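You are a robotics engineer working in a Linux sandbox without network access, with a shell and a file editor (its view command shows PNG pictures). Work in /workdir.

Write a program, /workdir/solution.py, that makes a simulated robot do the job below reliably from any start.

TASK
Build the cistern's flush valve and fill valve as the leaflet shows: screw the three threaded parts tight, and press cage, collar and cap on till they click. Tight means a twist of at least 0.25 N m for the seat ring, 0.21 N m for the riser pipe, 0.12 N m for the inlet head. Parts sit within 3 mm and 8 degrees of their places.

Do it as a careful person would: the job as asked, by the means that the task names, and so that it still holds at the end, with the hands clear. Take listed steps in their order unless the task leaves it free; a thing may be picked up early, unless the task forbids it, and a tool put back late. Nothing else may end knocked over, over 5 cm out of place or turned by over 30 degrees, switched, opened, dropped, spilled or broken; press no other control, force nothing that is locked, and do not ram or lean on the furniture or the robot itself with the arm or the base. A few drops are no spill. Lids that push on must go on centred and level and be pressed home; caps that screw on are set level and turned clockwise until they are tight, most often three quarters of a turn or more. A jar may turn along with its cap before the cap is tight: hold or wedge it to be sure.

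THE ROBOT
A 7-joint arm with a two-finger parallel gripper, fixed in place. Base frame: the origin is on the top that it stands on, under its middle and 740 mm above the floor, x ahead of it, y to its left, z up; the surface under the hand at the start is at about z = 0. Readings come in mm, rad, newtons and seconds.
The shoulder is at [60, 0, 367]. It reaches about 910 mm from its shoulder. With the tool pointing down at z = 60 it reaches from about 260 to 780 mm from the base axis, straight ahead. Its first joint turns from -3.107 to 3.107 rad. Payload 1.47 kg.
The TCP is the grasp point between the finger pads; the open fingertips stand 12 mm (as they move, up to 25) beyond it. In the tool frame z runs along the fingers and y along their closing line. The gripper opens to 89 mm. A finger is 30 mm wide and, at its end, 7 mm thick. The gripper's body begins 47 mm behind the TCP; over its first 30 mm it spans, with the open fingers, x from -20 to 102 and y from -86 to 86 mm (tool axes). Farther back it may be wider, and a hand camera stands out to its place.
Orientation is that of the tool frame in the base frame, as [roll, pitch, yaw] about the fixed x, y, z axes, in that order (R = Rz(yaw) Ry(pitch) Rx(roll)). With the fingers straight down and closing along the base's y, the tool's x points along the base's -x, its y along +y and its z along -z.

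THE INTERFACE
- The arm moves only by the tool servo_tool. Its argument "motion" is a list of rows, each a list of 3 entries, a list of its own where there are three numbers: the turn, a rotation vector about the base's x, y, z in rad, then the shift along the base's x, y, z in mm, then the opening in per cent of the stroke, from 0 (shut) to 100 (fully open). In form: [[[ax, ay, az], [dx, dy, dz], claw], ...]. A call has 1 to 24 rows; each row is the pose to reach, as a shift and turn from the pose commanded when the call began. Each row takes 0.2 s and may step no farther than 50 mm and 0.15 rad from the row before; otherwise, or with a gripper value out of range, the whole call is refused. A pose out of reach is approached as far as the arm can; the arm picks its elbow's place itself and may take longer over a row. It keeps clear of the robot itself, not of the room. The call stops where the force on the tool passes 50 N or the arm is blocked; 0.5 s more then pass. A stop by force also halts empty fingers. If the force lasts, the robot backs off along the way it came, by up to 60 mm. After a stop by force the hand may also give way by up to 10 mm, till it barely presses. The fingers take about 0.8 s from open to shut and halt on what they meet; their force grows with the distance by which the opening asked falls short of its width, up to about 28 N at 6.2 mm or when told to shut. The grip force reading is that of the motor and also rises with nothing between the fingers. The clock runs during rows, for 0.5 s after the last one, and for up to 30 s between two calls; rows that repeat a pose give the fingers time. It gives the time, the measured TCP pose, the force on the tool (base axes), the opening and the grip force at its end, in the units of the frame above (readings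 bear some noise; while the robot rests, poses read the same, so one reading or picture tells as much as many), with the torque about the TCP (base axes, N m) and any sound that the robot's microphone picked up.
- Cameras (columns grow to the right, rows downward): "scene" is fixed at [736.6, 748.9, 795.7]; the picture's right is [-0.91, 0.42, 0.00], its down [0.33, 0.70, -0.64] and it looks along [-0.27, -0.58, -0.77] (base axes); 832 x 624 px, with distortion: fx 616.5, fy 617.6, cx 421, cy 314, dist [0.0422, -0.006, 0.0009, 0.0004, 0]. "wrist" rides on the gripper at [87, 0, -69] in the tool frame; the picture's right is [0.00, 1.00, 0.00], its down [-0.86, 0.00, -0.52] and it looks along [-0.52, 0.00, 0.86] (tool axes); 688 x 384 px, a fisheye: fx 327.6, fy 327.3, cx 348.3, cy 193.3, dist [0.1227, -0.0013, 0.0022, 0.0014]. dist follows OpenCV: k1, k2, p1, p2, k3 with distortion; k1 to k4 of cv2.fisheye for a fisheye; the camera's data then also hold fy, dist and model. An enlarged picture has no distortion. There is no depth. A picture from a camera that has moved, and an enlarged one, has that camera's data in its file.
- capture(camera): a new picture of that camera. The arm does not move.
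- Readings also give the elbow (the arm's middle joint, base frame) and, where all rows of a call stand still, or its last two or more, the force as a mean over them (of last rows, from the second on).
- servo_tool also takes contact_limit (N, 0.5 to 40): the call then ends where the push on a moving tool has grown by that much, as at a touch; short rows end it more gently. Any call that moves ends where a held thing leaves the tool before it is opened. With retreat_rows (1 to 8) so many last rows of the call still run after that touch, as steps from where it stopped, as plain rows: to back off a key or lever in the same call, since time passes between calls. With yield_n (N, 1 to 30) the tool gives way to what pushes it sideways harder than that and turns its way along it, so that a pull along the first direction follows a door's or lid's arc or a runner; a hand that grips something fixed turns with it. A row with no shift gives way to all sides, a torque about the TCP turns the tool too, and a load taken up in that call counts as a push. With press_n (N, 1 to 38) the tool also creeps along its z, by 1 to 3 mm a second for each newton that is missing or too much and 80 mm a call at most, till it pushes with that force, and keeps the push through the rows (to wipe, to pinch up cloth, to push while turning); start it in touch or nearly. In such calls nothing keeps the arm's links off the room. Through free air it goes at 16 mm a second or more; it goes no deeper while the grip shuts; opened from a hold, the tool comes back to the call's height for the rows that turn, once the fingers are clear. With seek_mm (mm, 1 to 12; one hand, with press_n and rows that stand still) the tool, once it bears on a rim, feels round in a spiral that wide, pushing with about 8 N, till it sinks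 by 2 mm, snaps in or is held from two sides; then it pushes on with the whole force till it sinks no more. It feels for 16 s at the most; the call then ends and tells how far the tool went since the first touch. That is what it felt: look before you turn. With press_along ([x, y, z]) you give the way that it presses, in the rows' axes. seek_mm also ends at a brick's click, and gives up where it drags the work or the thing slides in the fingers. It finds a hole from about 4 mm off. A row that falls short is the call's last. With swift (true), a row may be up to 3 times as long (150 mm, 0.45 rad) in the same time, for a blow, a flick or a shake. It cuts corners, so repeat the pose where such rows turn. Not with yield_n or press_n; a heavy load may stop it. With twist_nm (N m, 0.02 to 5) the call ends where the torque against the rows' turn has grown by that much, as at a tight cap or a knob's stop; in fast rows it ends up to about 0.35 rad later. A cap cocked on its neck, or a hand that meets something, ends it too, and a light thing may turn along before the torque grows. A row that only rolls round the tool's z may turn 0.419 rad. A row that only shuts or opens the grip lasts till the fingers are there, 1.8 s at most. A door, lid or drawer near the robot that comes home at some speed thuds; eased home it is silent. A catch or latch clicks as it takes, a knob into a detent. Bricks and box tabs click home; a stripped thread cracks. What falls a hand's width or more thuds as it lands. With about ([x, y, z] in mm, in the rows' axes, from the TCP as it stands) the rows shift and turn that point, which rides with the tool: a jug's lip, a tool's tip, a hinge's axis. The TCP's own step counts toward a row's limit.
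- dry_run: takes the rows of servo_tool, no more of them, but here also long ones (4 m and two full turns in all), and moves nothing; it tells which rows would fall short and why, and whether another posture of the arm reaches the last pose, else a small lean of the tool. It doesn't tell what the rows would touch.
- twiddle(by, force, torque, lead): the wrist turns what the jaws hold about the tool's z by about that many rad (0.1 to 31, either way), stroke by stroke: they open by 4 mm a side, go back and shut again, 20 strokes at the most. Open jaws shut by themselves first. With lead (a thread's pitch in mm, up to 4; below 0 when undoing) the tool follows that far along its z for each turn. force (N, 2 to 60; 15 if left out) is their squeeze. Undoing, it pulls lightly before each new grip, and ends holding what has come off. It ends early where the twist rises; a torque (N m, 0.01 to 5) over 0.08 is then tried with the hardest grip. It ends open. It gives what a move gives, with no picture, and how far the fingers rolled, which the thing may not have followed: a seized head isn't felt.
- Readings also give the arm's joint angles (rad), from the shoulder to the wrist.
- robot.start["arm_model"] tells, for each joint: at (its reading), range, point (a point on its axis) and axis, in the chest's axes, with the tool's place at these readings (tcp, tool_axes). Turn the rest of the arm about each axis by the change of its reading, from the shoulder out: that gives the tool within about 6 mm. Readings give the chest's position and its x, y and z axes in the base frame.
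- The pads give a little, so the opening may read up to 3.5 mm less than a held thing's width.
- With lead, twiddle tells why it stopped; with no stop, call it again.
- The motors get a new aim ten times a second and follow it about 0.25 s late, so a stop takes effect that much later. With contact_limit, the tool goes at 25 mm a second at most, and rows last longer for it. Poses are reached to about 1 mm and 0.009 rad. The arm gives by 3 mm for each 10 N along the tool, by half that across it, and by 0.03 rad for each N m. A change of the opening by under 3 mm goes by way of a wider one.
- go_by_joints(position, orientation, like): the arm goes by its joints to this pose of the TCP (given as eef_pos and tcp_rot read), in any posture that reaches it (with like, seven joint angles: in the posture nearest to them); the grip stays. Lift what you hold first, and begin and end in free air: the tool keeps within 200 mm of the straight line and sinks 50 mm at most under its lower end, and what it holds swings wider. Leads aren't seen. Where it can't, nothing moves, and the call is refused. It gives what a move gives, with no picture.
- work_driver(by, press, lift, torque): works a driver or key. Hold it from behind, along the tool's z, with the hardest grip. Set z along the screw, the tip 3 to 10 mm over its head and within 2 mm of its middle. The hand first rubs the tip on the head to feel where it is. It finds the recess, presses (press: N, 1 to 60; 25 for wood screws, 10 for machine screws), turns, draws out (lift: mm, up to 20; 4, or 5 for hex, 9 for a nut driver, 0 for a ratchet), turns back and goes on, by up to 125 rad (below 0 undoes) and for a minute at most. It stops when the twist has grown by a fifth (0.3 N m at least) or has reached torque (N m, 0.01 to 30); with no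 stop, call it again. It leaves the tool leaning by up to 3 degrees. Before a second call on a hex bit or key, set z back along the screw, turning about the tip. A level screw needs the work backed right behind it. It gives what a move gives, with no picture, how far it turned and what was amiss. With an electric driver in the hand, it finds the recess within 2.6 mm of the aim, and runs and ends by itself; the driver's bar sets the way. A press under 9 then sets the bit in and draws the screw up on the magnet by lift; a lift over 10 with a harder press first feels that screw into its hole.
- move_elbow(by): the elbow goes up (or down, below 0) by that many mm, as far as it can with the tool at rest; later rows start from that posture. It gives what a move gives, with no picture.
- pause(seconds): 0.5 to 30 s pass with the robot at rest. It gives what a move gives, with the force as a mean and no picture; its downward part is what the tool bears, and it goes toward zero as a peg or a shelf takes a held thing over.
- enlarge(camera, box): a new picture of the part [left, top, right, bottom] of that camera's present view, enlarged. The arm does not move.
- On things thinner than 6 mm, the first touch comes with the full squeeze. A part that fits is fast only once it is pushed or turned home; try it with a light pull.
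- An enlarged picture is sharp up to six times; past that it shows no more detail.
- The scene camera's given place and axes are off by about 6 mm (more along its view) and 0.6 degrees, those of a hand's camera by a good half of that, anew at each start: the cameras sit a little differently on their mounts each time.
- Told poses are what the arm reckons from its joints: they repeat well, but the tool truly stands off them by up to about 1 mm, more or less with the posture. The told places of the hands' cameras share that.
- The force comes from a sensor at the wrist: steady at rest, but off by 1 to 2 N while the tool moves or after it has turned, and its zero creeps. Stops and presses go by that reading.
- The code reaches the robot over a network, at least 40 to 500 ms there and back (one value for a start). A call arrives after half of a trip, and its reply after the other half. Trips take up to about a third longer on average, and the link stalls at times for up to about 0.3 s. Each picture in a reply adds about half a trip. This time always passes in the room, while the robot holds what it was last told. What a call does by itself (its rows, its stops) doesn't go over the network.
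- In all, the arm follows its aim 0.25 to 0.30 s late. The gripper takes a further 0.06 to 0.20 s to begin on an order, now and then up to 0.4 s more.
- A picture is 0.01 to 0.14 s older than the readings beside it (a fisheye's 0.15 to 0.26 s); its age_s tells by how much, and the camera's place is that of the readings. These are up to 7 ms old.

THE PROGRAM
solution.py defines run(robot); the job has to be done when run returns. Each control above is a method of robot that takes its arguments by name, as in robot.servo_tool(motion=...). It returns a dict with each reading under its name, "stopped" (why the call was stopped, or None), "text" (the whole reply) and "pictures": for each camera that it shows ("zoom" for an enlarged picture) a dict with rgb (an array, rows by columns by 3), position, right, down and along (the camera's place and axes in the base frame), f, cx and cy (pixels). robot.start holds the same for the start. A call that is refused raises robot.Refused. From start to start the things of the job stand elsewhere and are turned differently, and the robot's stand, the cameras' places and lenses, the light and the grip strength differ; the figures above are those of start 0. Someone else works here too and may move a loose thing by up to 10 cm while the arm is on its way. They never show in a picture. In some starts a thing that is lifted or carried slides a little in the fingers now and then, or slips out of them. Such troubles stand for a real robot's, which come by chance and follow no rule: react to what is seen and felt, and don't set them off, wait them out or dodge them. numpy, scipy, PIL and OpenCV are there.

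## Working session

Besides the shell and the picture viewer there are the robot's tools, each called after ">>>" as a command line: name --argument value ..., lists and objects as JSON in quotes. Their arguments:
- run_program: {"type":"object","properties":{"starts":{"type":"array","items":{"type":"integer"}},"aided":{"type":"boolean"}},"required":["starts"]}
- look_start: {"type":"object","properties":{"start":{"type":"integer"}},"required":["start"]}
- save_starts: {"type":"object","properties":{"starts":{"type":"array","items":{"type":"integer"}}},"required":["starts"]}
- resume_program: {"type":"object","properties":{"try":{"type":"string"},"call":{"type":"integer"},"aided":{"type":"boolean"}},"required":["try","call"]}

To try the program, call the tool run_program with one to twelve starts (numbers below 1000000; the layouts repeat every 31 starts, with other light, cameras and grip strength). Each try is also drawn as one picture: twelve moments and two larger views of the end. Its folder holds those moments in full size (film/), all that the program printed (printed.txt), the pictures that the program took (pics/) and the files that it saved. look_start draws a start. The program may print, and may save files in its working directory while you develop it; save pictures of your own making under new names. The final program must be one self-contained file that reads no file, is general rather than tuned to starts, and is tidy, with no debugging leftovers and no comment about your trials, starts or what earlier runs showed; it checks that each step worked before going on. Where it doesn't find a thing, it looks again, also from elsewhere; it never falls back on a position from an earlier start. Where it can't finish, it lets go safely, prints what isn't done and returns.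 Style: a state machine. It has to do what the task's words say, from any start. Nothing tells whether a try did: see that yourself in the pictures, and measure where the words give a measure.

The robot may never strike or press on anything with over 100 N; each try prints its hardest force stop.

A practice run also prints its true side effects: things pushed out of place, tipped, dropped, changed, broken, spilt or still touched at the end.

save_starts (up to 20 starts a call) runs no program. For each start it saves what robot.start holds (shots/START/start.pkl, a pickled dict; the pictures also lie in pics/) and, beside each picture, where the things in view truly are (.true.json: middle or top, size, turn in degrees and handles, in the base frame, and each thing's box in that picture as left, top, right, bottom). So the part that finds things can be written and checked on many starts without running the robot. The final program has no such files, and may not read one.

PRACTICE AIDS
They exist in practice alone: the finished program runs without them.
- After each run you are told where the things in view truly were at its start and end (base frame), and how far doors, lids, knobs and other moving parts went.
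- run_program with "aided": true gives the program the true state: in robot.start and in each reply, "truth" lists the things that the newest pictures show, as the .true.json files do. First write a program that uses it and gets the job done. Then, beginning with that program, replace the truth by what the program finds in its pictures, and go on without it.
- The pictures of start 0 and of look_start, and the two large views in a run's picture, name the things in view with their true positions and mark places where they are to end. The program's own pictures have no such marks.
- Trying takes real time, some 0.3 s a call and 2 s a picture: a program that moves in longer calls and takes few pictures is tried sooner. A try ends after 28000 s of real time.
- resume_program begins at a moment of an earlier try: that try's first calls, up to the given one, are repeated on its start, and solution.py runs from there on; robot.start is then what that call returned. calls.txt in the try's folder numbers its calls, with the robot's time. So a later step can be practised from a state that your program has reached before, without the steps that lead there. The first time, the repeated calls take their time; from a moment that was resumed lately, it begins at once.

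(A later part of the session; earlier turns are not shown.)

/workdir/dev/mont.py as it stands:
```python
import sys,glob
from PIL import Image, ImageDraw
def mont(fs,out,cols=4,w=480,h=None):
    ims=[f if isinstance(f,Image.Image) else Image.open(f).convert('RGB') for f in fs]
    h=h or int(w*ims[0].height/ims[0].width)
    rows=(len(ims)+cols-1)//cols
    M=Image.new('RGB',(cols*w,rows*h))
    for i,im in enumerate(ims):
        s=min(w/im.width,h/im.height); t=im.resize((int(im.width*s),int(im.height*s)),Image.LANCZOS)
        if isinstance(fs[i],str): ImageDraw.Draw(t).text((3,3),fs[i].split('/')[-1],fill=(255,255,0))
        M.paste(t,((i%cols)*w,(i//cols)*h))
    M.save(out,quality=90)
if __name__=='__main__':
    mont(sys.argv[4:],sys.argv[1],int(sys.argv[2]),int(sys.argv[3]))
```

```bash
cd /workdir; grep -n "seat ring" runs/036_start161/trace.txt | grep -A3 "PICK" | cut -c1-200 | tail -40; grep -n "identify wrist seat" runs/036_start161/trace.txt | tail -4 | cut -c1-200; python3 dev/mont.py /tmp/m.png 4 420 runs/036_start161/n037.jpg runs/036_start161/n046.jpg runs/036_start161/n047.jpg runs/036_start161/n112.jpg; cat dev/devnote.py; cat dev/lib.py
```

```text
122: 224.6 ===== PICK seat ring seat ring call 155 real 337 cpu 35
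124: 234.4 refresh seat ring (0.57, [-0.548 0.785 0.000]) 
127: 234.4 identify wrist seat ring 0.68 ((seat ring, 0.36)) [505.33 320.75 14] [0.000 0.000 1.000]  <n046>
128:Setback: the seat ring is not where it was.
--
217: 670.6 ===== PICK seat ring seat ring call 267 real 1231 cpu 444
219: 670.6 ===== MAKE_ROOM seat ring seat ring call 267 real 1233 cpu 446
221: 713.6 refresh seat ring (0.20, [-5.53 -2.32 -0]) 
222: 713.6 identify wrist seat ring 0.20 ((seat ring, 0.15)) [506.5 18.27 28.03] [-0.953 0.293 -0.081]  <n113>
--
499:2218.7 ===== PICK seat ring seat ring call 592 real 3809 cpu 1813
505:2241.8 refresh seat ring (0.11, [12 3.14 0]) 
507:2241.8 identify wrist seat ring 0.60 ((seat ring, 0.17)) [501.3 304.56 28.08] [0.311 -0.943 -0.121]  <n316>
508:Setback: the seat ring is not where it was.
--
602:2698.3 ===== PICK seat ring seat ring call 707 real 4688 cpu 2283
604:2758.5 refresh seat ring (0.03, [-27.41 -19.9 0]) 
606:2758.5 identify wrist seat ring 0.50 ((seat ring, 0.11)) [-172.59 263.21 14] [0.000 0.000 1.000]  <n383>
607:Setback: the seat ring is not where it was.
--
711:3305.0 ===== PICK seat ring seat ring call 844 real 5761 cpu 2755
718:3340.1 refresh seat ring (0.03, [8.52 4.05 -0]) 
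719:3340.1 identify wrist seat ring 0.22 ((seat ring, 0.73)) [505.02 320.47 14] [0.000 0.000 1.000]  <n462>
720:3340.1 identify wrist seat ring 0.73 ((seat ring, 0.73)) [505.12 320.45 14] [0.000 0.000 1.000]  <n463>
709:3305.0 identify wrist seat ring 0.48 ((seat ring, 0.69)) [473.52 289.14 27.58] [0.671 0.665 -0.327]  <n461>
719:3340.1 identify wrist seat ring 0.22 ((seat ring, 0.73)) [505.02 320.47 14] [0.000 0.000 1.000]  <n462>
720:3340.1 identify wrist seat ring 0.73 ((seat ring, 0.73)) [505.12 320.45 14] [0.000 0.000 1.000]  <n463>
724:3349.6 identify wrist seat ring 0.73 ((seat ring, 0.79)) [505.11 320.98 14] [0.000 0.000 1.000]  <n464>


import os, pickle, time
_N = [0]; _ARM = []; _T0 = time.time()
def _fmt(a):
    if isinstance(a, np.ndarray): return '[' + ' '.join(f'{x:.3f}' if np.abs(a).max() <= 1.0001 else f'{x:.2f}'.rstrip('0').rstrip('.') for x in a.ravel()) + ']'
    if isinstance(a, (list, tuple)): return '(' + ', '.join(_fmt(x) for x in a) + ')'
    if isinstance(a, (float, np.floating)): return f'{a:.2f}'
    return str(a)
def _named():
    d = {('shape', s.name): s for s in PARTS + [OUTLET, INLET]}
    d.update({('step', s.part.name): s for s in STEPS}); d.update({('state', s.name): s for s in State})
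    d.update({('cls', c.__name__): c for c in (Thing, Block, Pose, Grip, Job, Arm, Bench, Lookout, Cameras, View)})
    return d
def _enc(o, names):
    if id(o) in names: return ('@', names[id(o)])
    if isinstance(o, (Thing, Block, Pose, Grip)): return ('#', type(o).__name__, {k: _enc(v, names) for k, v in vars(o).items()})
    if isinstance(o, dict): return ('d', isinstance(o, Counter), [(_enc(k, names), _enc(v, names)) for k, v in o.items()])
    if isinstance(o, list): return ('l', [_enc(v, names) for v in o])
    if isinstance(o, tuple): return ('t', [_enc(v, names) for v in o])
    return ('v', o)
def _dec(e, N):
    if e[0] == '@': return N[e[1]]
    if e[0] == '#':
        o = object.__new__(N['cls', e[1]]); o.__dict__.update({k: _dec(v, N) for k, v in e[2].items()}); return o
    if e[0] == 'd':
        d = {_dec(k, N): _dec(v, N) for k, v in e[2]}; return Counter(d) if e[1] else d
    if e[0] == 'l': return [_dec(v, N) for v in e[1]]
    if e[0] == 't': return tuple(_dec(v, N) for v in e[1])
    return e[1]
def _owners(job): return dict(job=job, arm=job.arm, bench=job.bench, cameras=job.lookout.cameras)
def _save(job, state):
    names = {id(v): k for k, v in _named().items()}
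    data = {n: {k: v for k, v in vars(o).items() if k not in ('robot', 'arm', 'bench', 'lookout', 'reply', 'latest') and not callable(v)} for n, o in _owners(job).items()}
    data['cameras']['latest'] = {c: (dict(p, rgb=p['rgb'].shape), pose) for c, (p, pose) in job.lookout.cameras.latest.items()}
    with open('states.pkl', 'ab') as f: pickle.dump((job.arm.robot.n, state.name, _enc(data, names)), f)
def note(*args, view=None, things=(), screens=(), job=None, state=None, trouble=None):
    tag = ''
    if trouble is not None:
        if not isinstance(trouble, Setback):
            import traceback; _print('BUG', traceback.format_exc()[-600:])
        return
    if job is not None and hasattr(job.arm.robot, 'n'):
        _save(job, state); tag = f'call {job.arm.robot.n} real {time.time() - _T0:.0f} cpu {time.process_time():.0f}'
    if view is not None:
        _N[0] += 1; tag = f' <n{_N[0]:03d}>'
        im = np.clip(view.rgb, 0, 255).astype(np.uint8)[..., ::-1].copy()
        for t in things:
            if t is not None:
                for u in view.outline(t, max(1.0, 5 / view.scale(t.middle)), screens)[1]:
                    if np.abs(u).max() < 5000: cv2.circle(im, tuple(int(x) for x in np.round(u * 16)), 18, (255, 0, 255), -1, cv2.LINE_AA, 4)
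        cv2.imwrite(f'n{_N[0]:03d}.jpg', im)
    print(f"{_ARM[0].reply['clock'] if _ARM else 0:6.1f}", *[_fmt(a) for a in args], tag)
class Logged:
    """dev: counts and logs calls"""
    def __init__(self, robot, first=0):
        self._r, self.n, self.start, self.Refused = robot, first, robot.start, robot.Refused
        self._f = open('log.txt', 'w')
    def __getattr__(self, name):
        def call(**a):
            self.n += 1
            b = {k: v for k, v in a.items() if k != 'motion'}
            if 'motion' in a: b['rows'] = len(a['motion']); b['last'] = _fmt([np.array(a['motion'][-1][0]), np.array(a['motion'][-1][1]), a['motion'][-1][2]])
            try:
                r = getattr(self._r, name)(**a)
            except Exception as e:
                _print(self.n, name, b, 'REFUSED', e, file=self._f, flush=True); raise
            _print(self.n, name, b, '->', r.get('heard', '') if name in ('enlarge', 'capture') else ' | '.join(l for l in r['text'].splitlines() if not l.startswith('chest')), file=self._f, flush=True)
            return r
        return call
def short(arm): return ' | '.join(l for l in arm.reply['text'].splitlines() if not l.startswith(('chest','elbow','joint','clock','tcp_rot'))).replace('; the commanded pose is now the measured one', '')[:230]
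import builtins
_print = builtins.print
def run(robot):
    global print
    trace = open('trace.txt', 'w')
    def print(*a):
        _print(*a, file=trace, flush=True)
        if str(a[0]).startswith(('Setback', 'Not done', 'Both')) or 'nowhere' in str(a[0]): _print(f"{_ARM[0].reply['clock']:.0f}", *a)
    resume = globals().get('RESUME')
    job = Job(Logged(robot, resume[0] if resume else 0)); _ARM.append(job.arm)
    state = State.DECIDE
    if resume:
        data = _dec(resume[2], _named()); state = State[resume[1]]
        data['cameras']['latest'] = {c: (dict(p, rgb=np.zeros(p['rgb'], np.uint8)), pose) for c, (p, pose) in data['cameras']['latest'].items()}
        for n, o in _owners(job).items(): vars(o).update(data[n])
        job.visits[state] -= 1
    if 'hook' in globals(): state = hook(job) or state
    job.run(state)
import sys,json,pickle,time,glob,os
os.environ['OPENBLAS_NUM_THREADS']='1'
sys.path.insert(0,'/workdir/dev')
for _f in sorted(glob.glob('/workdir/src/*.py')): exec(compile(open(_f).read(),_f,'exec'))
from mont import mont
from PIL import Image
np.set_printoptions(suppress=True,precision=3,linewidth=170)
def shot(s):
    st=pickle.load(open(f'/workdir/shots/{s}/start.pkl','rb')); T={}
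    for c in('scene','wrist'): T.update({t['name']:t for t in json.load(open(f'/workdir/shots/{s}/pics/000_{c}.true.json'))['things']})
    return st,T
def loadpic(path):
    p=json.load(open(path[:-4]+'.json')); p={k:(np.array(v) if isinstance(v,list) else v) for k,v in p.items()}; p['rgb']=np.array(Image.open(path).convert('RGB')); return p
def draw(v,things,screens=()):
    im=np.clip(v.rgb,0,255).astype(np.uint8).copy()
    for t in things:
        for u in v.outline(t,1.0,screens)[1]: cv2.circle(im,tuple(int(x) for x in np.round(u*16)),14,(255,0,255),-1,cv2.LINE_AA,4)
    return Image.fromarray(im)
def rectify(v,c,z,half,res):
    g=np.arange(-half,half,res); P=np.stack(np.meshgrid(g+c[0],-g+c[1],[z]),-1)[:,:,0]
    return cv2.remap(v.rgb,v.project(P).astype(np.float32),None,cv2.INTER_LINEAR)
def note(*a,**k): pass
def load_state(run,call,state=None):
    src=open('/workdir/dev/devnote.py').read(); g=globals()
    exec(src[src.index('def _named'):src.index('def _save')],g)
    d=sorted(glob.glob(f'/workdir/runs/{run}*'))[0]; f=open(d+'/states.pkl','rb'); best=None
    while True:
        try: e=pickle.load(f)
        except EOFError: break
        if e[0]==call and (best is None or e[1]==state): best=e
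    class R:
        start=dict(eef_pos=[500,0,300],tcp_rot=[3.14,0,0],opening=88,**{'joint angles':[0]*7}); Refused=KeyError
    job=Job(R); data=_dec(best[2],_named())
    data['cameras']['latest']={c:(dict(p,rgb=np.zeros(p['rgb'],np.uint8)),pose) for c,(p,pose) in data['cameras']['latest'].items()}
    for n,o in _owners(job).items(): vars(o).update(data[n])
    return job
def replay(run,state_call,pic_call,camera='wrist'):
    import re
    J=load_state(run,state_call); d=sorted(glob.glob(f'/workdir/runs/{run}*'))[0]
    for l in open(d+'/log.txt'):
        if int(l.split()[0])>pic_call: break
        if 'eef_pos' in l:
            J.arm.reply={k:json.loads(re.search(k+r': ([^|]*)',l).group(1)) for k in ('eef_pos','tcp_rot','opening','joint angles')}
    v=J.lookout.cameras.view(camera,loadpic(sorted(glob.glob(f'{d}/pics/*.png'),key=lambda f:int(f.split('/')[-1].split('_')[0]))[2+[int(l.split()[0]) for l in open(d+'/log.txt') if l.split()[1] in('enlarge','capture')].index(pic_call)]))
    if J.bench.base: J.bench.place_base(J.bench.stubs)
    return J,v
```

View /tmp/m.png

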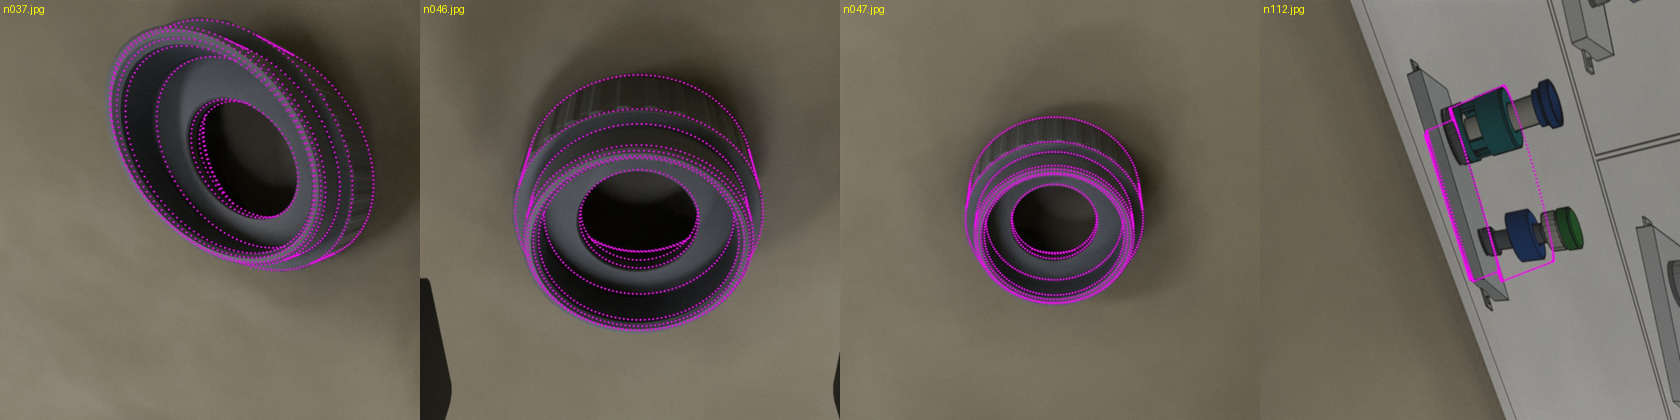

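```bash
cd /workdir; sed -n 1,192p src/20_vision.py; sed -n 243,275p src/20_vision.py; cat src/50_eyes.py; cat dev/t12.py
```

```text
# ---------------------------------------------------------------------------------------- seeing

# Hue (middle and half width, degrees), saturation and brightness (1 is the table's) of each paint,
# in a picture that is balanced so that the table has TABLE_COLOUR.
PAINTS = {
    "red": (2, 12, 0.48, 1.0, 0.2, 9), "orange": (19, 9, 0.67, 1.0, 0.25, 9),
    "yellow": (44, 11, 0.6, 1.0, 0.3, 9), "green": (112, 32, 0.3, 1.0, 0.12, 9),
    "teal": (176, 22, 0.3, 1.0, 0.12, 9), "blue": (217, 17, 0.35, 1.0, 0.12, 9),
    "black": (0, 180, 0.0, 0.5, 0.0, 0.45), "grey": (0, 180, 0.0, 0.19, 0.35, 1.05),
    "white": (0, 180, 0.0, 0.22, 0.8, 9), "wood": (27, 8, 0.45, 0.8, 0.3, 9),
}
TABLE_COLOUR = np.array([165.0, 148.0, 115.0])
DIRECTIONS = 8


class View:
    """A picture with its camera. mount corrects the told place: a shift and a turn in camera axes."""

    def __init__(self, picture, mount=np.zeros(6), balance=np.ones(3)):
        self.picture, self.balance = picture, balance
        self.rgb = np.asarray(picture["rgb"], np.float32)
        self.extent = np.array(self.rgb.shape[1::-1])
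        self.focal = np.array([picture["f"], picture.get("fy", picture["f"])])
        self.centre = np.array([picture["cx"], picture["cy"]])
        self.remount(mount)

    def remount(self, mount):
        axes = np.array([self.picture[name] for name in ("right", "down", "along")], float)
        self.eye = self.picture["position"] + mount[:3] @ axes
        self.axes = turn(mount[3:]) @ axes
        self.smaller = {}

    def shrunk(self, factor):
        factor = 2 ** (round(4 * np.log2(factor)) / 4)
        if factor not in self.smaller:
            picture = dict(self.picture, rgb=cv2.resize(self.rgb, None, None, factor, factor, cv2.INTER_AREA))
            view = self.smaller[factor] = View(picture, balance=self.balance)
            view.eye, view.axes = self.eye, self.axes
            view.focal, view.centre = self.focal * factor, (self.centre + 0.5) * factor - 0.5
        return self.smaller[factor]

    def spread(self, angle):
        """How far from the picture's centre, in focal lengths, a ray at this angle falls."""
        model, k = self.picture.get("model"), self.picture.get("dist")
        if model == "fisheye":
            return angle * np.polyval([*k[::-1], 1.0], angle ** 2)
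        slope = np.tan(np.minimum(angle, 1.0 if model == "radial" else 1.5))
        return slope * np.polyval([k[4], k[1], k[0], 1.0], slope ** 2) if model == "radial" else slope

    def project(self, points):
        local = (points - self.eye) @ self.axes.T
        angle = np.arctan2(np.hypot(local[..., 0], local[..., 1]), local[..., 2])
        return unit(local[..., :2]) * self.spread(angle)[..., None] * self.focal + self.centre

    def meet(self, pixels, z):
        """Where the rays of these pixels reach the height z."""
        offset = (pixels - self.centre) / self.focal
        angles = np.linspace(0, 1.5, 1500)
        angle = np.interp(np.linalg.norm(offset, axis=-1, keepdims=True), self.spread(angles), angles)
        rays = np.concatenate([unit(offset) * np.sin(angle), np.cos(angle)], -1) @ self.axes
        return self.eye + rays * (z - self.eye[2]) / np.minimum(rays[..., 2:], -1e-3)

    def scale(self, point):
        return self.focal[0] / np.linalg.norm(point - self.eye)

    def shows(self, pixels, margin=2):
        return ((pixels >= margin) & (pixels < self.extent - 1 - margin)).all(-1)

    def sample(self, image, points):
        """The image's values at these points; NaN outside the picture."""
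        pixels = self.project(points)
        column, row = np.moveaxis(np.clip(pixels.round().astype(int), 0, self.extent - 1), -1, 0)
        values = image[row, column].astype(float)
        values[~self.shows(pixels)] = np.nan
        return values

    def table_balance(self, point):
        """The gains that give the table round this point its usual hue."""
        grid = np.mgrid[-240:241:8, -240:241:8, 0:1].reshape(3, -1).T + at_height(point, 0)
        colours = self.sample(cv2.blur(self.rgb, (3, 3)), grid) + 1.0
        tints = np.log(colours / colours[:, 1:2])[np.isfinite(colours[:, 0])]
        usual = np.median(tints, 0)
        for _ in range(4):
            off = np.linalg.norm(tints - usual, axis=1)
            usual = np.median(tints[off <= np.median(off)], 0)
        return TABLE_COLOUR / TABLE_COLOUR[1] / np.exp(usual)

    @cached_property
    def hsv(self):
        hue, saturation, value = cv2.split(cv2.cvtColor(
            cv2.GaussianBlur(self.rgb, (0, 0), 0.7) * self.balance.astype(np.float32), cv2.COLOR_RGB2HSV))
        table = (np.abs(hue - 40) < 12) & (np.abs(saturation - 0.31) < 0.07)
        return hue, saturation, value / max(np.median(value[table] if table.mean() > 0.05 else value), 1.0)

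    def paint(self, colour):
        middle, width, dull, vivid, dark, bright = PAINTS[colour]
        hue, saturation, value = self.hsv
        return ((np.abs((hue - middle + 180) % 360 - 180) <= width) & (saturation >= dull)
                & (saturation <= vivid) & (value >= dark) & (value <= bright)).astype(np.float32)

    @cached_property
    def gradients(self):
        smooth = cv2.GaussianBlur(np.log(self.rgb + 25), (0, 0), 0.9)
        return cv2.Sobel(smooth, cv2.CV_32F, 1, 0) / 8, cv2.Sobel(smooth, cv2.CV_32F, 0, 1) / 8

    @cached_property
    def edge_maps(self):
        """For each direction of an edge's normal, how surely such an edge passes each pixel."""
        gx, gy = self.gradients
        cosine, sine = (gx * gx - gy * gy).sum(2), 2 * (gx * gy).sum(2)
        strength = np.hypot(cosine, sine) ** 0.5
        ridge = strength / (cv2.dilate(strength, np.ones((3, 3), np.uint8)) + 1e-6)
        sure = np.clip((strength - 0.01) / 0.03, 0, 1) * np.clip(2 * ridge - 0.5, 0, 1)
        doubled = np.arctan2(sine, cosine)
        return [sure * np.clip(1.7 - np.abs(wrap(doubled - 2 * np.pi * k / DIRECTIONS)) * 1.6, 0, 1)
                for k in range(DIRECTIONS)]

    def outline(self, thing, spacing, screens=()):
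        """The thing's visible edges: points, their pixels and their normals in the picture."""
        points, tangents = thing.edges(self.eye, spacing)
        for screen in screens:
            seen = ~screen.hides(points, self.eye)
            points, tangents = points[seen], tangents[seen]
        pixels = self.project(points)
        return points, pixels, unit(self.project(points + 0.02 * tangents) - pixels)[:, ::-1] * [1, -1]

    def silhouette(self, thing):
        """Pixels that the thing covers, and pixels just beside it."""
        radii, heights = thing.shape.section.T[..., None]
        rims = self.project(thing.revolve(radii, heights, np.linspace(0, 2 * np.pi, 17))).reshape(-1, 17, 2)
        rims = np.clip(rims, -100, self.extent + 100)
        corner = rims.min((0, 1)).astype(int) - 8
        rims = ((rims - corner) * 16).astype(np.int32)
        mask = np.zeros(rims.max((0, 1))[::-1] // 16 + 8, np.uint8)
        for rim, following in zip(rims, np.roll(rims, -1, 0)):
            for quad in np.stack([rim[:-1], rim[1:], following[1:], following[:-1]], 1):
                cv2.fillConvexPoly(mask, quad, 1, cv2.LINE_8, 4)
        beside = cv2.dilate(mask, np.ones((9, 9), np.uint8)) - cv2.dilate(mask, np.ones((3, 3), np.uint8))
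        groups = [np.argwhere(m)[:, ::-1] + corner for m in (mask, beside)]
        return [g[(np.arange(60) * 0.618 % 1 * len(g)).astype(int)] for g in groups]

    def nearest_edges(self, pixels, normals, reach):
        """How far along its normal each pixel has an edge, and whether it has one."""
        offsets = np.arange(-np.ceil(reach) - 1, np.ceil(reach) + 1.1, 0.5)
        places = (pixels[:, None] + offsets[:, None] * normals[:, None]).astype(np.float32)
        gx, gy = (cv2.remap(g, places, None, cv2.INTER_LINEAR) for g in self.gradients)
        nx, ny = normals.T[..., None, None]
        strength = np.linalg.norm(gx * nx + gy * ny, axis=2)
        before, here, after = strength[:, :-4], strength[:, 2:-2], strength[:, 4:]
        peak = ((here > strength[:, 1:-3]) & (here >= strength[:, 3:-1]) & (here > 0.018)
                & (here > 2.5 * np.linalg.norm(gx * ny - gy * nx, axis=2)[:, 2:-2]))
        exact = offsets[2:-2] + np.clip((before - after) / (2 * (before - 2 * here + after) - 1e-9), -0.5, 0.5)
        best = (peak * np.sqrt(here) * np.exp(-(1.5 * exact / reach) ** 2)).argmax(1)
        return exact[np.arange(len(best)), best], peak.any(1)


def slide_template(view, thing, reach, screens=(), paint=None):
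    """Slides the thing's picture by up to reach pixels; returns the best score and its shift."""
    scale = view.scale(thing.middle)
    _, pixels, normals = view.outline(thing, max(2.0 / scale, thing.shape.size / 40), screens)
    if len(pixels) < 8:
        return 0.0, np.zeros(2)
    side = 2 * reach + 1

    def mean_over(images, places):
        total = np.zeros((side, side), np.float32)
        for image, (left, top) in zip(images, places.round().astype(int) - reach):
            window = image[max(top, 0):max(top + side, 0), max(left, 0):max(left + side, 0)]
            row, column = max(-top, 0), max(-left, 0)
            total[row:row + window.shape[0], column:column + window.shape[1]] += window
        return total / len(places)

    bins = (np.arctan2(normals[:, 1], normals[:, 0]) / np.pi * DIRECTIONS).round().astype(int) % DIRECTIONS
    score = mean_over([view.edge_maps[k] for k in bins], pixels)
    if paint is not None:
        inside, beside = (mean_over([paint] * len(group), group) for group in view.silhouette(thing))
        score *= np.clip(inside * 1.8, 0, 1) * (1 - 0.5 * beside)
    row, column = np.unravel_index(cv2.GaussianBlur(score, (0, 0), 0.7).argmax(), score.shape)
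    return float(score[row, column]), np.array([column, row], float) - reach


def fallen_axes(shape):
    """The ways in which the axis of a part that has fallen over may point."""
    count = 72 if shape.height > 80 else 24
    slopes = shape.lying_slopes() + ([0.7, 1.1] if shape.height < 22 else [])
    lying = [heading(angle) * np.cos(slope) + UP * np.sin(slope)
             for slope in slopes for angle in np.linspace(0, 2 * np.pi, count, False)]
    return lying if shape.reversible else lying + [-UP]


def scan(view, shape, axes, floor=0.0, admit=lambda point: True, cell=48):
    """The likeliest places of a shape on a level surface, anywhere in the view, the best first."""
def softened(errors):
    """Residuals whose squares grow only logarithmically, so that stray edges count for little."""
    return np.sign(errors) * np.sqrt(np.log1p(errors ** 2))


def fit(view, start, shift_doubt, lean_doubt, screens=(), axes=np.eye(3)):
    """Fits a thing to the picture's edges. The doubts tell how far it may be from the start along and
    about the given axes."""
    doubts = np.concatenate([np.broadcast_to(shift_doubt, 3), np.broadcast_to(lean_doubt, 3)])
    thing, scale = start, view.scale(start.middle)
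    for reach in (2.0, 1.2, 0.7, 0.4, 0.3):
        points, edges, normals, _ = edge_pairs(view, thing, reach, screens)
        if len(points) < 12:
            return Thing(start.shape, start.middle, start.axis)
        noise = max(0.3 * reach, 0.4 / scale)
        weight = np.sqrt(60 / max(len(points), 60))
        offset = np.concatenate([(thing.middle - start.middle) @ axes, np.cross(start.axis, thing.axis) @ axes])

        def residuals(x):
            step = x * doubts
            moved = (points - thing.middle) @ turn(axes @ step[3:]).T + thing.middle + axes @ step[:3]
            errors = ((view.project(moved) - edges) * normals).sum(1) / scale
            return np.concatenate([weight * softened(errors / noise), x + offset / doubts])

        step = least_squares(residuals, np.zeros(6), method="lm", max_nfev=80).x * doubts
        thing = Thing(thing.shape, thing.middle + axes @ step[:3], turn(axes @ step[3:]) @ thing.axis)
    thing.quality = edge_pairs(view, thing, 0.3, screens)[3]
    return thing


# ---------------------------------------------------------------------------------------- cameras

MOUNT_DOUBTS = {"scene": np.array([6, 6, 10, 0.01, 0.01, 0.01]), "wrist": np.array([3.5, 3.5, 4, 0.005, 0.005, 0.005])}


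class Cameras:
    """Takes pictures, and knows how each camera truly sits and how it tints."""

    def __init__(self, arm):
        self.arm = arm
        self.mounts = {name: np.zeros(6) for name in MOUNT_DOUBTS}
        self.balances = {name: np.ones(3) for name in MOUNT_DOUBTS}
        self.latest = {}

    def view(self, camera, picture):
        return View(picture, self.mounts[camera], self.balances[camera])

    def wide(self, camera):
        self.arm.rest()
        picture = self.arm.ask("capture", camera=camera)["pictures"][camera]
        self.latest[camera] = picture, self.arm.pose
        return self.view(camera, picture)

    def present(self, camera):
        """The camera where it is now, with an old picture."""
        picture, then = self.latest[camera]
        view, now = self.view(camera, picture), self.arm.pose
        if camera == "wrist":
            change = now.rotation @ then.rotation.T
            view.eye, view.axes = now.position + change @ (view.eye - then.position), view.axes @ change.T
        return view

    def close_up(self, camera, thing, margin):
        """An enlarged picture of the thing and of margin mm round it; None if it is out of view."""
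        self.arm.rest()
        view = self.present(camera)
        if not view.shows(view.project(thing.middle)):
            return None
        hull = view.project(thing.revolve(thing.shape.radius, np.array([[0], [thing.shape.height]]), np.arange(12) / 1.9))
        middle = (hull.min(0) + hull.max(0)) / 2
        half = np.maximum(np.ptp(hull, axis=0) / 2 + margin * view.scale(thing.middle), view.extent[0] / 11)
        box = np.clip([middle - half, middle + half], 0, view.extent).astype(int)
        return self.view(camera, self.arm.ask("enlarge", camera=camera, box=box.ravel().tolist())["pictures"]["zoom"])

    def calibrate(self, camera, sightings, things, doubt):
        """Finds the camera's mount, and the level places of the things, from sightings
        (view, index of the thing, pixel of its middle, its distance). Returns the things."""
        def placed(x):
            return [thing.moved(at_height(x[6 + 2 * i:] * doubt, 0)) for i, thing in enumerate(things)]

        def residuals(x):
            errors = []
            for view, index, pixel, distance in sightings:
                view.remount(x[:6] * MOUNT_DOUBTS[camera])
                point = placed(x)[index].middle
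                errors += [*(view.project(point) - pixel) / view.scale(point) / (0.2 + distance / 2000),
                           (np.linalg.norm(point - view.eye) / distance - 1) / 0.01]
            return np.concatenate([x, errors / (1 + np.square(errors) / 9) ** 0.25])

        x = least_squares(residuals, np.zeros(6 + 2 * len(things))).x
        self.mounts[camera] = x[:6] * MOUNT_DOUBTS[camera]
        note("mount", camera, self.mounts[camera][:3], 1000 * self.mounts[camera][3:], [t.foot for t in placed(x)], np.abs(residuals(x)).max())
        return placed(x)


exec(open('/workdir/dev/lib.py').read())
import re
LAST=[None]
_e=eigvalsh
def eigvalsh(a,b):
    r=_e(a,b); LAST[0]=(r[0],(np.trace(a)-2)/(np.trace(b)-2)); return r
out={}
for run in sys.argv[1:]:
    d=f'/workdir/runs/{run}'; f=open(d+'/states.pkl','rb'); S=[]
    while True:
        try: S.append(pickle.load(f)[:2])
        except EOFError: break
    pics=[int(l.split()[0]) for l in open(d+'/log.txt') if l.split()[1]=='enlarge']
    for (c,s),(c2,_) in zip(S,S[1:]):
        ps=[p for p in pics if c<p<=c2]
        if s not in('MOUNT','CHECK','PICK') or not ps: continue
        J,v=replay(run,c,ps[0] if s!='PICK' else ps[-1]); J2=load_state(run,c,s); J.target=J2.target
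        J.lookout.cameras.close_up=lambda *a:v
        part=J.step.part
        if s=='MOUNT':
            J.lookout.measure_held(); t=J.arm.pose.to_world(J.arm.held); sc=J.arm.fingers()
        elif s=='CHECK':
            t=J.lookout.measure_mounted(J.bench.mounted[part]); sc=J.arm.fingers()+[x for x in J.bench.valve(J.step.stub) if x.shape is not part]
        else:
            part=J.target; t=J.lookout.measure(v,J.bench.loose[part]); sc=J.arm.fingers()
        if t is None: print(run,c,s,part.name,'none'); continue
        q=edge_pairs(v,t,0.3,sc)[3]
        out.setdefault((s,part.name),[]).append((round(q,2),round(LAST[0][0],2),round(LAST[0][1],2)))
for k in sorted(out): print(k,' '.join(f'{a}/{b}' + ('*' if c>b+0.355 else '') for a,b,c in out[k]))
```

```bash
cd /workdir; cat src/65_grips.py; cat src/70_bench.py
```

```text
# ---------------------------------------------------------------------------------------- taking hold

TALL = 65.0
LEAST_GAP = 2.5
PITCHES = (0, 0.2, -0.2, 0.35, -0.35, 0.5, -0.5, 0.65, -0.65, 0.8, 1.0)


@dataclass(eq=False)
class Grip:
    """A way to take a thing: the hand's pose, the thing's width there, and the opening before."""
    thing: Thing
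    pose: Pose
    width: float
    opening: float
    cost: float = 0.0
    slants_in: bool = False     # the hand comes along its fingers, and not straight down,
    run_up: float = 0.0         # and from so much higher than usual

    @property
    def hover(self):
        return self.above(max(self.thing.highest + 25, 48) + self.run_up)

    @property
    def lifted(self):
        """The riser has to go straight up, off its peg."""
        return self.pose.shifted((35 + self.run_up) * (UP if self.thing.shape is RISER else self.way_out))

    @property
    def way_out(self):
        return self.pose.rotation[:, 2] / self.pose.rotation[2, 2] if self.slants_in else UP

    def above(self, z):
        """The pose on the way in at which no part of the hand is lower than z."""
        return self.pose.shifted(max(z - lowest_of_hand(self.pose, self.opening), 0.0) * self.way_out)

    def gap(self, obstacles):
        way = [self.lifted, self.hover.shifted(50 * UP), self.hover, *straight(self.hover, self.pose, 12)]
        return hand_clearances(way, self.opening, obstacles).min()

    def resembles(self, other):
        return self.thing.shape is other.thing.shape and np.linalg.norm(self.pose.turn_to(other.pose)) < 0.1


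def between_fingers(pose, thing):
    """Where the thing is, in the tool's axes, once the fingers have shut on it."""
    held = pose.to_tool(thing)
    end = -1 if thing.shape.reversible and held.axis[2] > 0 else 1
    kept = [0, 1, 0] if abs(held.axis[1]) > 0.6 else [1, 0, 1]
    return Thing(thing.shape, held.middle * [1, 0, 1], end * unit(held.axis * kept))


def fits_fingers(held, width):
    balls = hand_balls(width)
    return (held.distance(balls[:, :3]) - balls[:, 3]).min() > -0.5


def resting_poses(held, width, fall=0.0):
    """The hand's poses, at yaw 0, in which the held part comes to stand or else to lie on the table at the origin.
    The fingers may reach so much lower than the part, and a little more if it is squat."""
    shape, upright = held.shape, np.arctan2(held.axis[0], -held.axis[2]) if abs(held.axis[1]) < 0.6 else 0.0
    standing = [[np.clip(0, upright - lean, upright + lean)] for lean in shape.safe_lean * np.array([0, 0.5, 1])]
    lying = [wrap(upright + side * (np.pi / 2 - slope)) for slope in shape.lying_slopes() for side in (-1, 1)]
    for pitches in (*standing, lying):
        poses = []
        for pitch in pitches:
            if -0.85 < pitch < 1.15:
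                pose = Pose(np.zeros(3), facing(0.0, pitch))
                thing = pose.to_world(held)
                poses.append(pose.shifted(-at_height(thing.middle, thing.lowest)))
        poses = [pose for pose in poses if lowest_of_hand(pose, width) > -fall - 7 * shape.safe_lean]
        if poses:
            return poses
    return []


def standing_grips(thing, floor, pitches=PITCHES, rolls=ROLLS, offsets=(0, -8, 8)):
    """Grips all round a part that stands; a pitched hand takes it with the lower corners of its fingers."""
    step, azimuth = STEP_OF[thing.shape], bearing(thing.middle - SHOULDER)
    for pitch, roll in product(pitches, rolls):
        rotation = facing(azimuth + roll, pitch)
        for x in [-np.sign(pitch) * min(8 + 8 * abs(pitch), 12)] if pitch else offsets:
            pose = Pose(thing.point(step.grasp) - rotation @ [x, 0, tip_depth(step.width)], rotation)
            pose = pose.shifted(max(floor + 1.2 - lowest_of_hand(pose, step.width), 0) * UP)
            cost = roll_cost(roll) + (40 + 30 * abs(pitch) + 8 * abs(roll) if pitch else 1.2 * abs(x))
            for room in (16, 9):
                yield Grip(thing, pose, step.width, step.width + room, cost - 0.7 * room)


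def cramped_grips(thing, floor):
    """Grips with the very edges of the fingers, for a part that stands right against something."""
    return standing_grips(thing, floor, [0], np.linspace(ROLLS[0], ROLLS[-1], 55), (-11.5, 11.5))


def far_grips(thing, floor):
    """Grips for a stretched arm, in which the ends of the fingers barely reach the part's widest place."""
    back = heading(bearing(SHOULDER - thing.middle))
    for grip, share in product(standing_grips(thing, floor, (0.7, 0.9), ROLLS[4:-4] / 4), (0.1, 0.2)):
        yield replace(grip, pose=grip.pose.shifted(share * grip.width * back), cost=grip.cost + 250 * share)


def fallen_holds(thing):
    """Where the fingers can shut on a fallen part, as (roll, point, width): across a flank, or end to end."""
    shape, along = thing.shape, bearing(thing.axis) - bearing(thing.middle - SHOULDER)
    rolls = ROLLS[::2] if thing.lean > np.pi - UPRIGHT else wrap(along + np.array([0, np.pi]))
    for (r, z), (next_r, next_z) in shape.sides():
        if r == next_r and next_z - z > 3.5:
            heights = np.linspace(z, next_z, 4 + int((next_z - z) / 16))[1:-1]
            yield from ((roll, thing.point(height), 2 * r) for roll, height in product(rolls, heights))
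    if shape.height < TALL and abs(thing.axis[2]) < 0.7:
        yield from ((wrap(along + side * np.pi / 2), thing.middle, shape.height) for side in (-1, 1))


def fallen_grips(thing, floor):
    """Grips on a part that leans, lies or stands on its head; those that let it be stood up at once come cheaper."""
    azimuth, holds = bearing(thing.middle - SHOULDER), [hold for hold in fallen_holds(thing) if abs(hold[0]) < 2.4]
    for (roll, point, width), pitch in product(holds, (-0.65, -0.5, -0.25, 0, 0.3, 0.6, 0.8, 1.0)):
        rotation = facing(azimuth + roll, pitch)
        for x, depth in product((-11, -6, 0, 6, 11), (4, 8, 13)):
            pose = Pose(point - rotation @ [x, 0, tip_depth(width) - depth], rotation)
            held = between_fingers(pose, thing)
            rests = lowest_of_hand(pose, width) > floor + 1.2 and fits_fingers(held, width) and resting_poses(held, width)
            if rests:
                released = rests[0].to_world(held)
                outcome = 50 + 30 * released.lean if released.settled().lean < UPRIGHT else 200
                slant = max(abs(pitch), angle_between(rests[0].rotation[:, 2], -UP))
                spare = min(lowest_of_hand(rests[0], width), 4)
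                cost = outcome + roll_cost(roll) + 20 * slant + 0.6 * abs(x) - depth - 4 * spare
                yield Grip(thing, pose, width, width + 16, cost)


def is_handy(thing, obstacles):
    """Whether a part can be taken from straight above, with room to spare."""
    return thing.lean < UPRIGHT and any(grip.pose.within(EASY_REACH) and grip.pose.cramp < 15 and grip.gap(obstacles) > 7
                                        for grip in standing_grips(thing, 0.0, [0]))


def best_grip(thing, obstacles, bias=lambda grip: 0.0):
    """The easiest grip for which the hand has room, or None."""
    floor = max(z for z in (0.0, PEG_BLOCK_Z, FLOOR_Z) if z < max(thing.lowest, 0) + 3)
    obstacles = [o for o in obstacles if o.highest > thing.lowest + 3]
    grips = [grip for kind in ([standing_grips, cramped_grips, far_grips] if thing.lean < UPRIGHT else [fallen_grips])
             for grip in kind(thing, floor) if grip.pose.within(FULL_REACH) and grip.lifted.within(EASY_REACH)]
    best, least = None, np.inf
    for cost, grip in sorted(((grip.cost + bias(grip), grip) for grip in grips), key=lambda entry: entry[0]):
        if cost >= least:
            break
        if hand_clearances([grip.pose], grip.opening, obstacles)[0] < LEAST_GAP:
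            continue
        strain = grip.pose.cramp + np.interp(grip.pose.stretch, [625, EASY_REACH, FULL_REACH], [0, 6.5, 100])
        pitch = grip.pose.rotation[2, 0]
        for slants_in, run_up in ((pitch < 0, 0), (pitch > 0, 0), (True, 50)) if pitch else ((False, 0),):
            option = replace(grip, slants_in=slants_in, run_up=run_up)
            gap = option.gap(obstacles)
            total = cost + strain + run_up / 10 + max(18 - gap, 0) + 2 * max(7 - gap, 0)
            if gap > LEAST_GAP and total < least and option.gap([thing]) > 0.5:
                best, least = replace(option, cost=total), total
    return best


def best_resting_pose(held, width, spots, obstacles, near):
    """Where to put the held part down, so that it has room and can be taken well afterwards; or None."""
    room = np.full(len(spots), 45.0)
    for obstacle in obstacles:
        berth = 0 if max(obstacle.highest, held.shape.height) < TALL else 55
        room = np.minimum(room, obstacle.distance(spots + 8 * UP) - held.shape.radius - berth)
    costs = 0.05 * np.linalg.norm(spots - at_height(near, 0), axis=1) - 2 * room
    options = []
    for index, rest, roll in product(np.argsort(costs)[:60], resting_poses(held, width, 3.0), ROLLS[3:-3:2]):
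        yaw = bearing(spots[index] - SHOULDER) + roll
        pose = rest.turned(turn(yaw * UP), np.zeros(3)).shifted(spots[index])
        if pose.within(EASY_REACH) and pose.shifted(100 * UP).within(EASY_REACH):
            slant = angle_between(pose.rotation[:, 2], -UP)
            options.append((costs[index] + 8 * abs(roll) + 20 * slant + pose.cramp, pose))
    gaps = hand_clearances([pose for _, pose in options], width + 16, obstacles, held)
    ranked = sorted(((cost - 2 * min(gap, 30), pose) for (cost, pose), gap in zip(options, gaps) if gap > 6),
                    key=lambda entry: entry[0])
    for _, pose in ranked[:60:4]:
        thing = pose.to_world(held).settled()
        grip = thing.lean > UPRIGHT and best_grip(thing, obstacles)
        if is_handy(thing, obstacles) or grip and grip.cost < 165:
            return pose
    return ranked[0][1] if ranked else None


# ---------------------------------------------------------------------------------------- what is where

MEDDLING = 100.0
ANY_TALL_PART = Block(np.array([0.0, 0.0, 75.0]), np.eye(3), (1200, 1200, 75))


class Bench:
    """Remembers the places of the things, and takes the hand safely among them."""

    def __init__(self, arm):
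        self.arm = arm
        self.loose, self.mounted, self.last_seen = {}, {}, {}
        self.base = self.table = self.wall = None
        self.leaflet, self.peg_block = [], []

    @property
    def missing(self):
        held = self.arm.held and self.arm.held.shape
        return [s for s in PARTS if s not in self.loose and s not in self.mounted and s is not held]

    @property
    def stubs(self):
        return [self.mounted[shape] for shape in STUB_OFFSETS]

    def valve(self, stub):
        """The stub and the parts on it."""
        return [t for s, t in self.mounted.items() if s is stub or s in STEP_OF and STEP_OF[s].stub is stub]

    def top_of(self, stub):
        return max(thing.highest for thing in self.valve(stub))

    def obstacles(self, but=()):
        known = [*self.loose.values(), *self.mounted.values(), *ROBOT_BODY, *self.leaflet, *self.peg_block,
                 self.base, self.wall]
        return [obstacle for obstacle in known if obstacle and obstacle not in but]

    def home_of(self, step):
        return Thing.standing(step.part, self.mounted[step.stub].middle, step.rest)

    def to_come(self, before=None):
        """The parts that are yet to be mounted, before a given one or at all, as they will then sit."""
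        return [self.home_of(STEP_OF[s]) for s in PARTS[:before and PARTS.index(before)] if s not in self.mounted]

    def is_awkward(self, thing):
        """Whether a part is in the way of the work, or cannot be taken from above when its turn has come."""
        if thing.shape is not RISER and thing.highest > TALL and any(
                level_distance(thing.middle, stub.middle) < ELBOW_ROOM for stub in self.stubs):
            return True
        gone = [self.loose.get(shape) for shape in PARTS[:PARTS.index(thing.shape) + 1]]
        return not is_handy(thing, self.obstacles(gone) + self.to_come(thing.shape))

    def zones(self):
        """The room that loose things would take up if someone had moved them."""
        zones = [Block(at_height(t.middle, t.highest / 2), np.eye(3), (MEDDLING + 30, MEDDLING + 30, t.highest / 2))
                 for t in self.loose.values()]
        return zones + [ANY_TALL_PART] * any(shape.height > TALL for shape in self.missing)

    def place_base(self, stubs):
        """The base is fixed in the middle of the table, which stands against a wall."""
        self.mounted.update({stub.shape: stub for stub in stubs})
        along = unit(at_height(stubs[1].middle - stubs[0].middle, 0))
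        middle = at_height(stubs[0].middle - STUB_OFFSETS[OUTLET] * along, FLOOR_Z / 2)
        axes = turn(bearing(along) * UP)
        self.base = Block(middle, axes, (115, 53, FLOOR_Z / 2))
        self.table = Block(middle + 35 * axes[:, 1], axes, (700, 425, 500))
        self.wall = Block(middle + 955 * axes[:, 1], axes, (1500, 500, 1500))

    def floors_near(self, thing):
        """The heights of the surfaces on which a part near this place may rest."""
        if thing.shape is RISER and thing.lean < UPRIGHT:
            return [PEG_BLOCK_Z, 0.0]
        blocks = [block.highest for block in (self.base, *self.peg_block[:1]) if block.distance(thing.middle) < 45]
        valves = [self.top_of(stub.shape) for stub in self.stubs if level_distance(stub.middle, thing.middle) < 25]
        return [0.0] + blocks + valves

    def free_spots(self):
        """Places in easy reach, well away from the valves and from the table's edges."""
        return np.array([spot for spot in at_height(SHOULDER, 0) + level_grid(620, 20)
                         if 280 < level_distance(spot, SHOULDER) < 620 and self.table.distance(spot) < -140
                         and min(level_distance(spot, stub.middle) for stub in self.stubs) > ELBOW_ROOM + 15])

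    def route_to(self, goal):
        arm = self.arm
        width = max(arm.opening, arm.claw * STROKE / 100)
        return route(arm.aim, goal, width, self.obstacles(), self.zones(), arm.held)

    def travel(self, goal):
        """Goes to a pose; first mends the arm's posture where it has become twisted."""
        arm = self.arm
        if arm.forearm_twist > 0.6 and not arm.twisted:
            arm.raise_elbow()
        way = self.route_to(goal)
        if arm.twisted or len(way) > 5 and not arm.can_reach(way):
            note("straighten", arm.reply["joint angles"], arm.aim.polar(), goal.polar())
            self.untwist()
            way = self.route_to(goal)
        arm.glide(way)

    def untwist(self):
        """Changes the posture, high over the table; an arm that is caught on the robot's body first steps aside."""
        arm = self.arm
        for swing in (0, -0.5, 1.0):
            distance, azimuth, z, roll, *_ = arm.aim.polar()
            arm.follow(self.route_to(Pose.from_polar([np.clip(distance, 300, 520), azimuth, max(z, 390), roll, 0, 0])))
            if arm.aim.position[2] > 330:
                if not arm.straighten():
                    self.unwind()
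                return
            arm.follow(self.route_to(self.outlook(SHOULDER + 480 * heading(azimuth + swing), max(z, 120), [0])))

    def unwind(self):
        """Leads a flipped wrist back, on a way that is clear."""
        arm = self.arm
        for way in map(arm.unwinding, (0, -0.8, 0.8)):
            if arm.twisted and hand_clearances(way, arm.opening, [*self.obstacles(), ANY_TALL_PART], arm.held).min() > 25:
                arm.glide(way)

    def outlook(self, point, height, rolls=ROLLS, aside=0.0):
        """A free pose, at this height or over it, with the point under the hand or so far from the camera's side."""
        azimuth, obstacles = bearing(point - SHOULDER), self.obstacles()
        screens = [o for o in obstacles if 10 < o.distance(point) < 200 and o.highest > point[2] + 20]
        poses, costs = [], []
        for lift, roll in product((0, 60, 120), rolls):
            wish = at_height(point + aside * heading(azimuth + roll), height + lift)
            values = Pose(wish, facing(azimuth + roll)).polar()
            values[0], values[3] = np.clip(values[0], 228, 610), np.clip(values[3], ROLLS[0], ROLLS[-1])
            poses.append(Pose.from_polar(values))
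            off = np.abs((poses[-1].position - wish) @ poses[-1].rotation)
            eye = poses[-1].position + poses[-1].rotation @ HAND_CAMERA
            hidden = any(screen.hides(point + level_grid(8, 8), eye).any() for screen in screens)
            costs.append(2 * off[0] + 0.7 * off[1] + lift + 15 * abs(values[3] - self.arm.roll) + 200 * hidden)
        return poses[np.argmin(costs - 20 * np.minimum(hand_clearances(poses, STROKE, obstacles), 30))]
```

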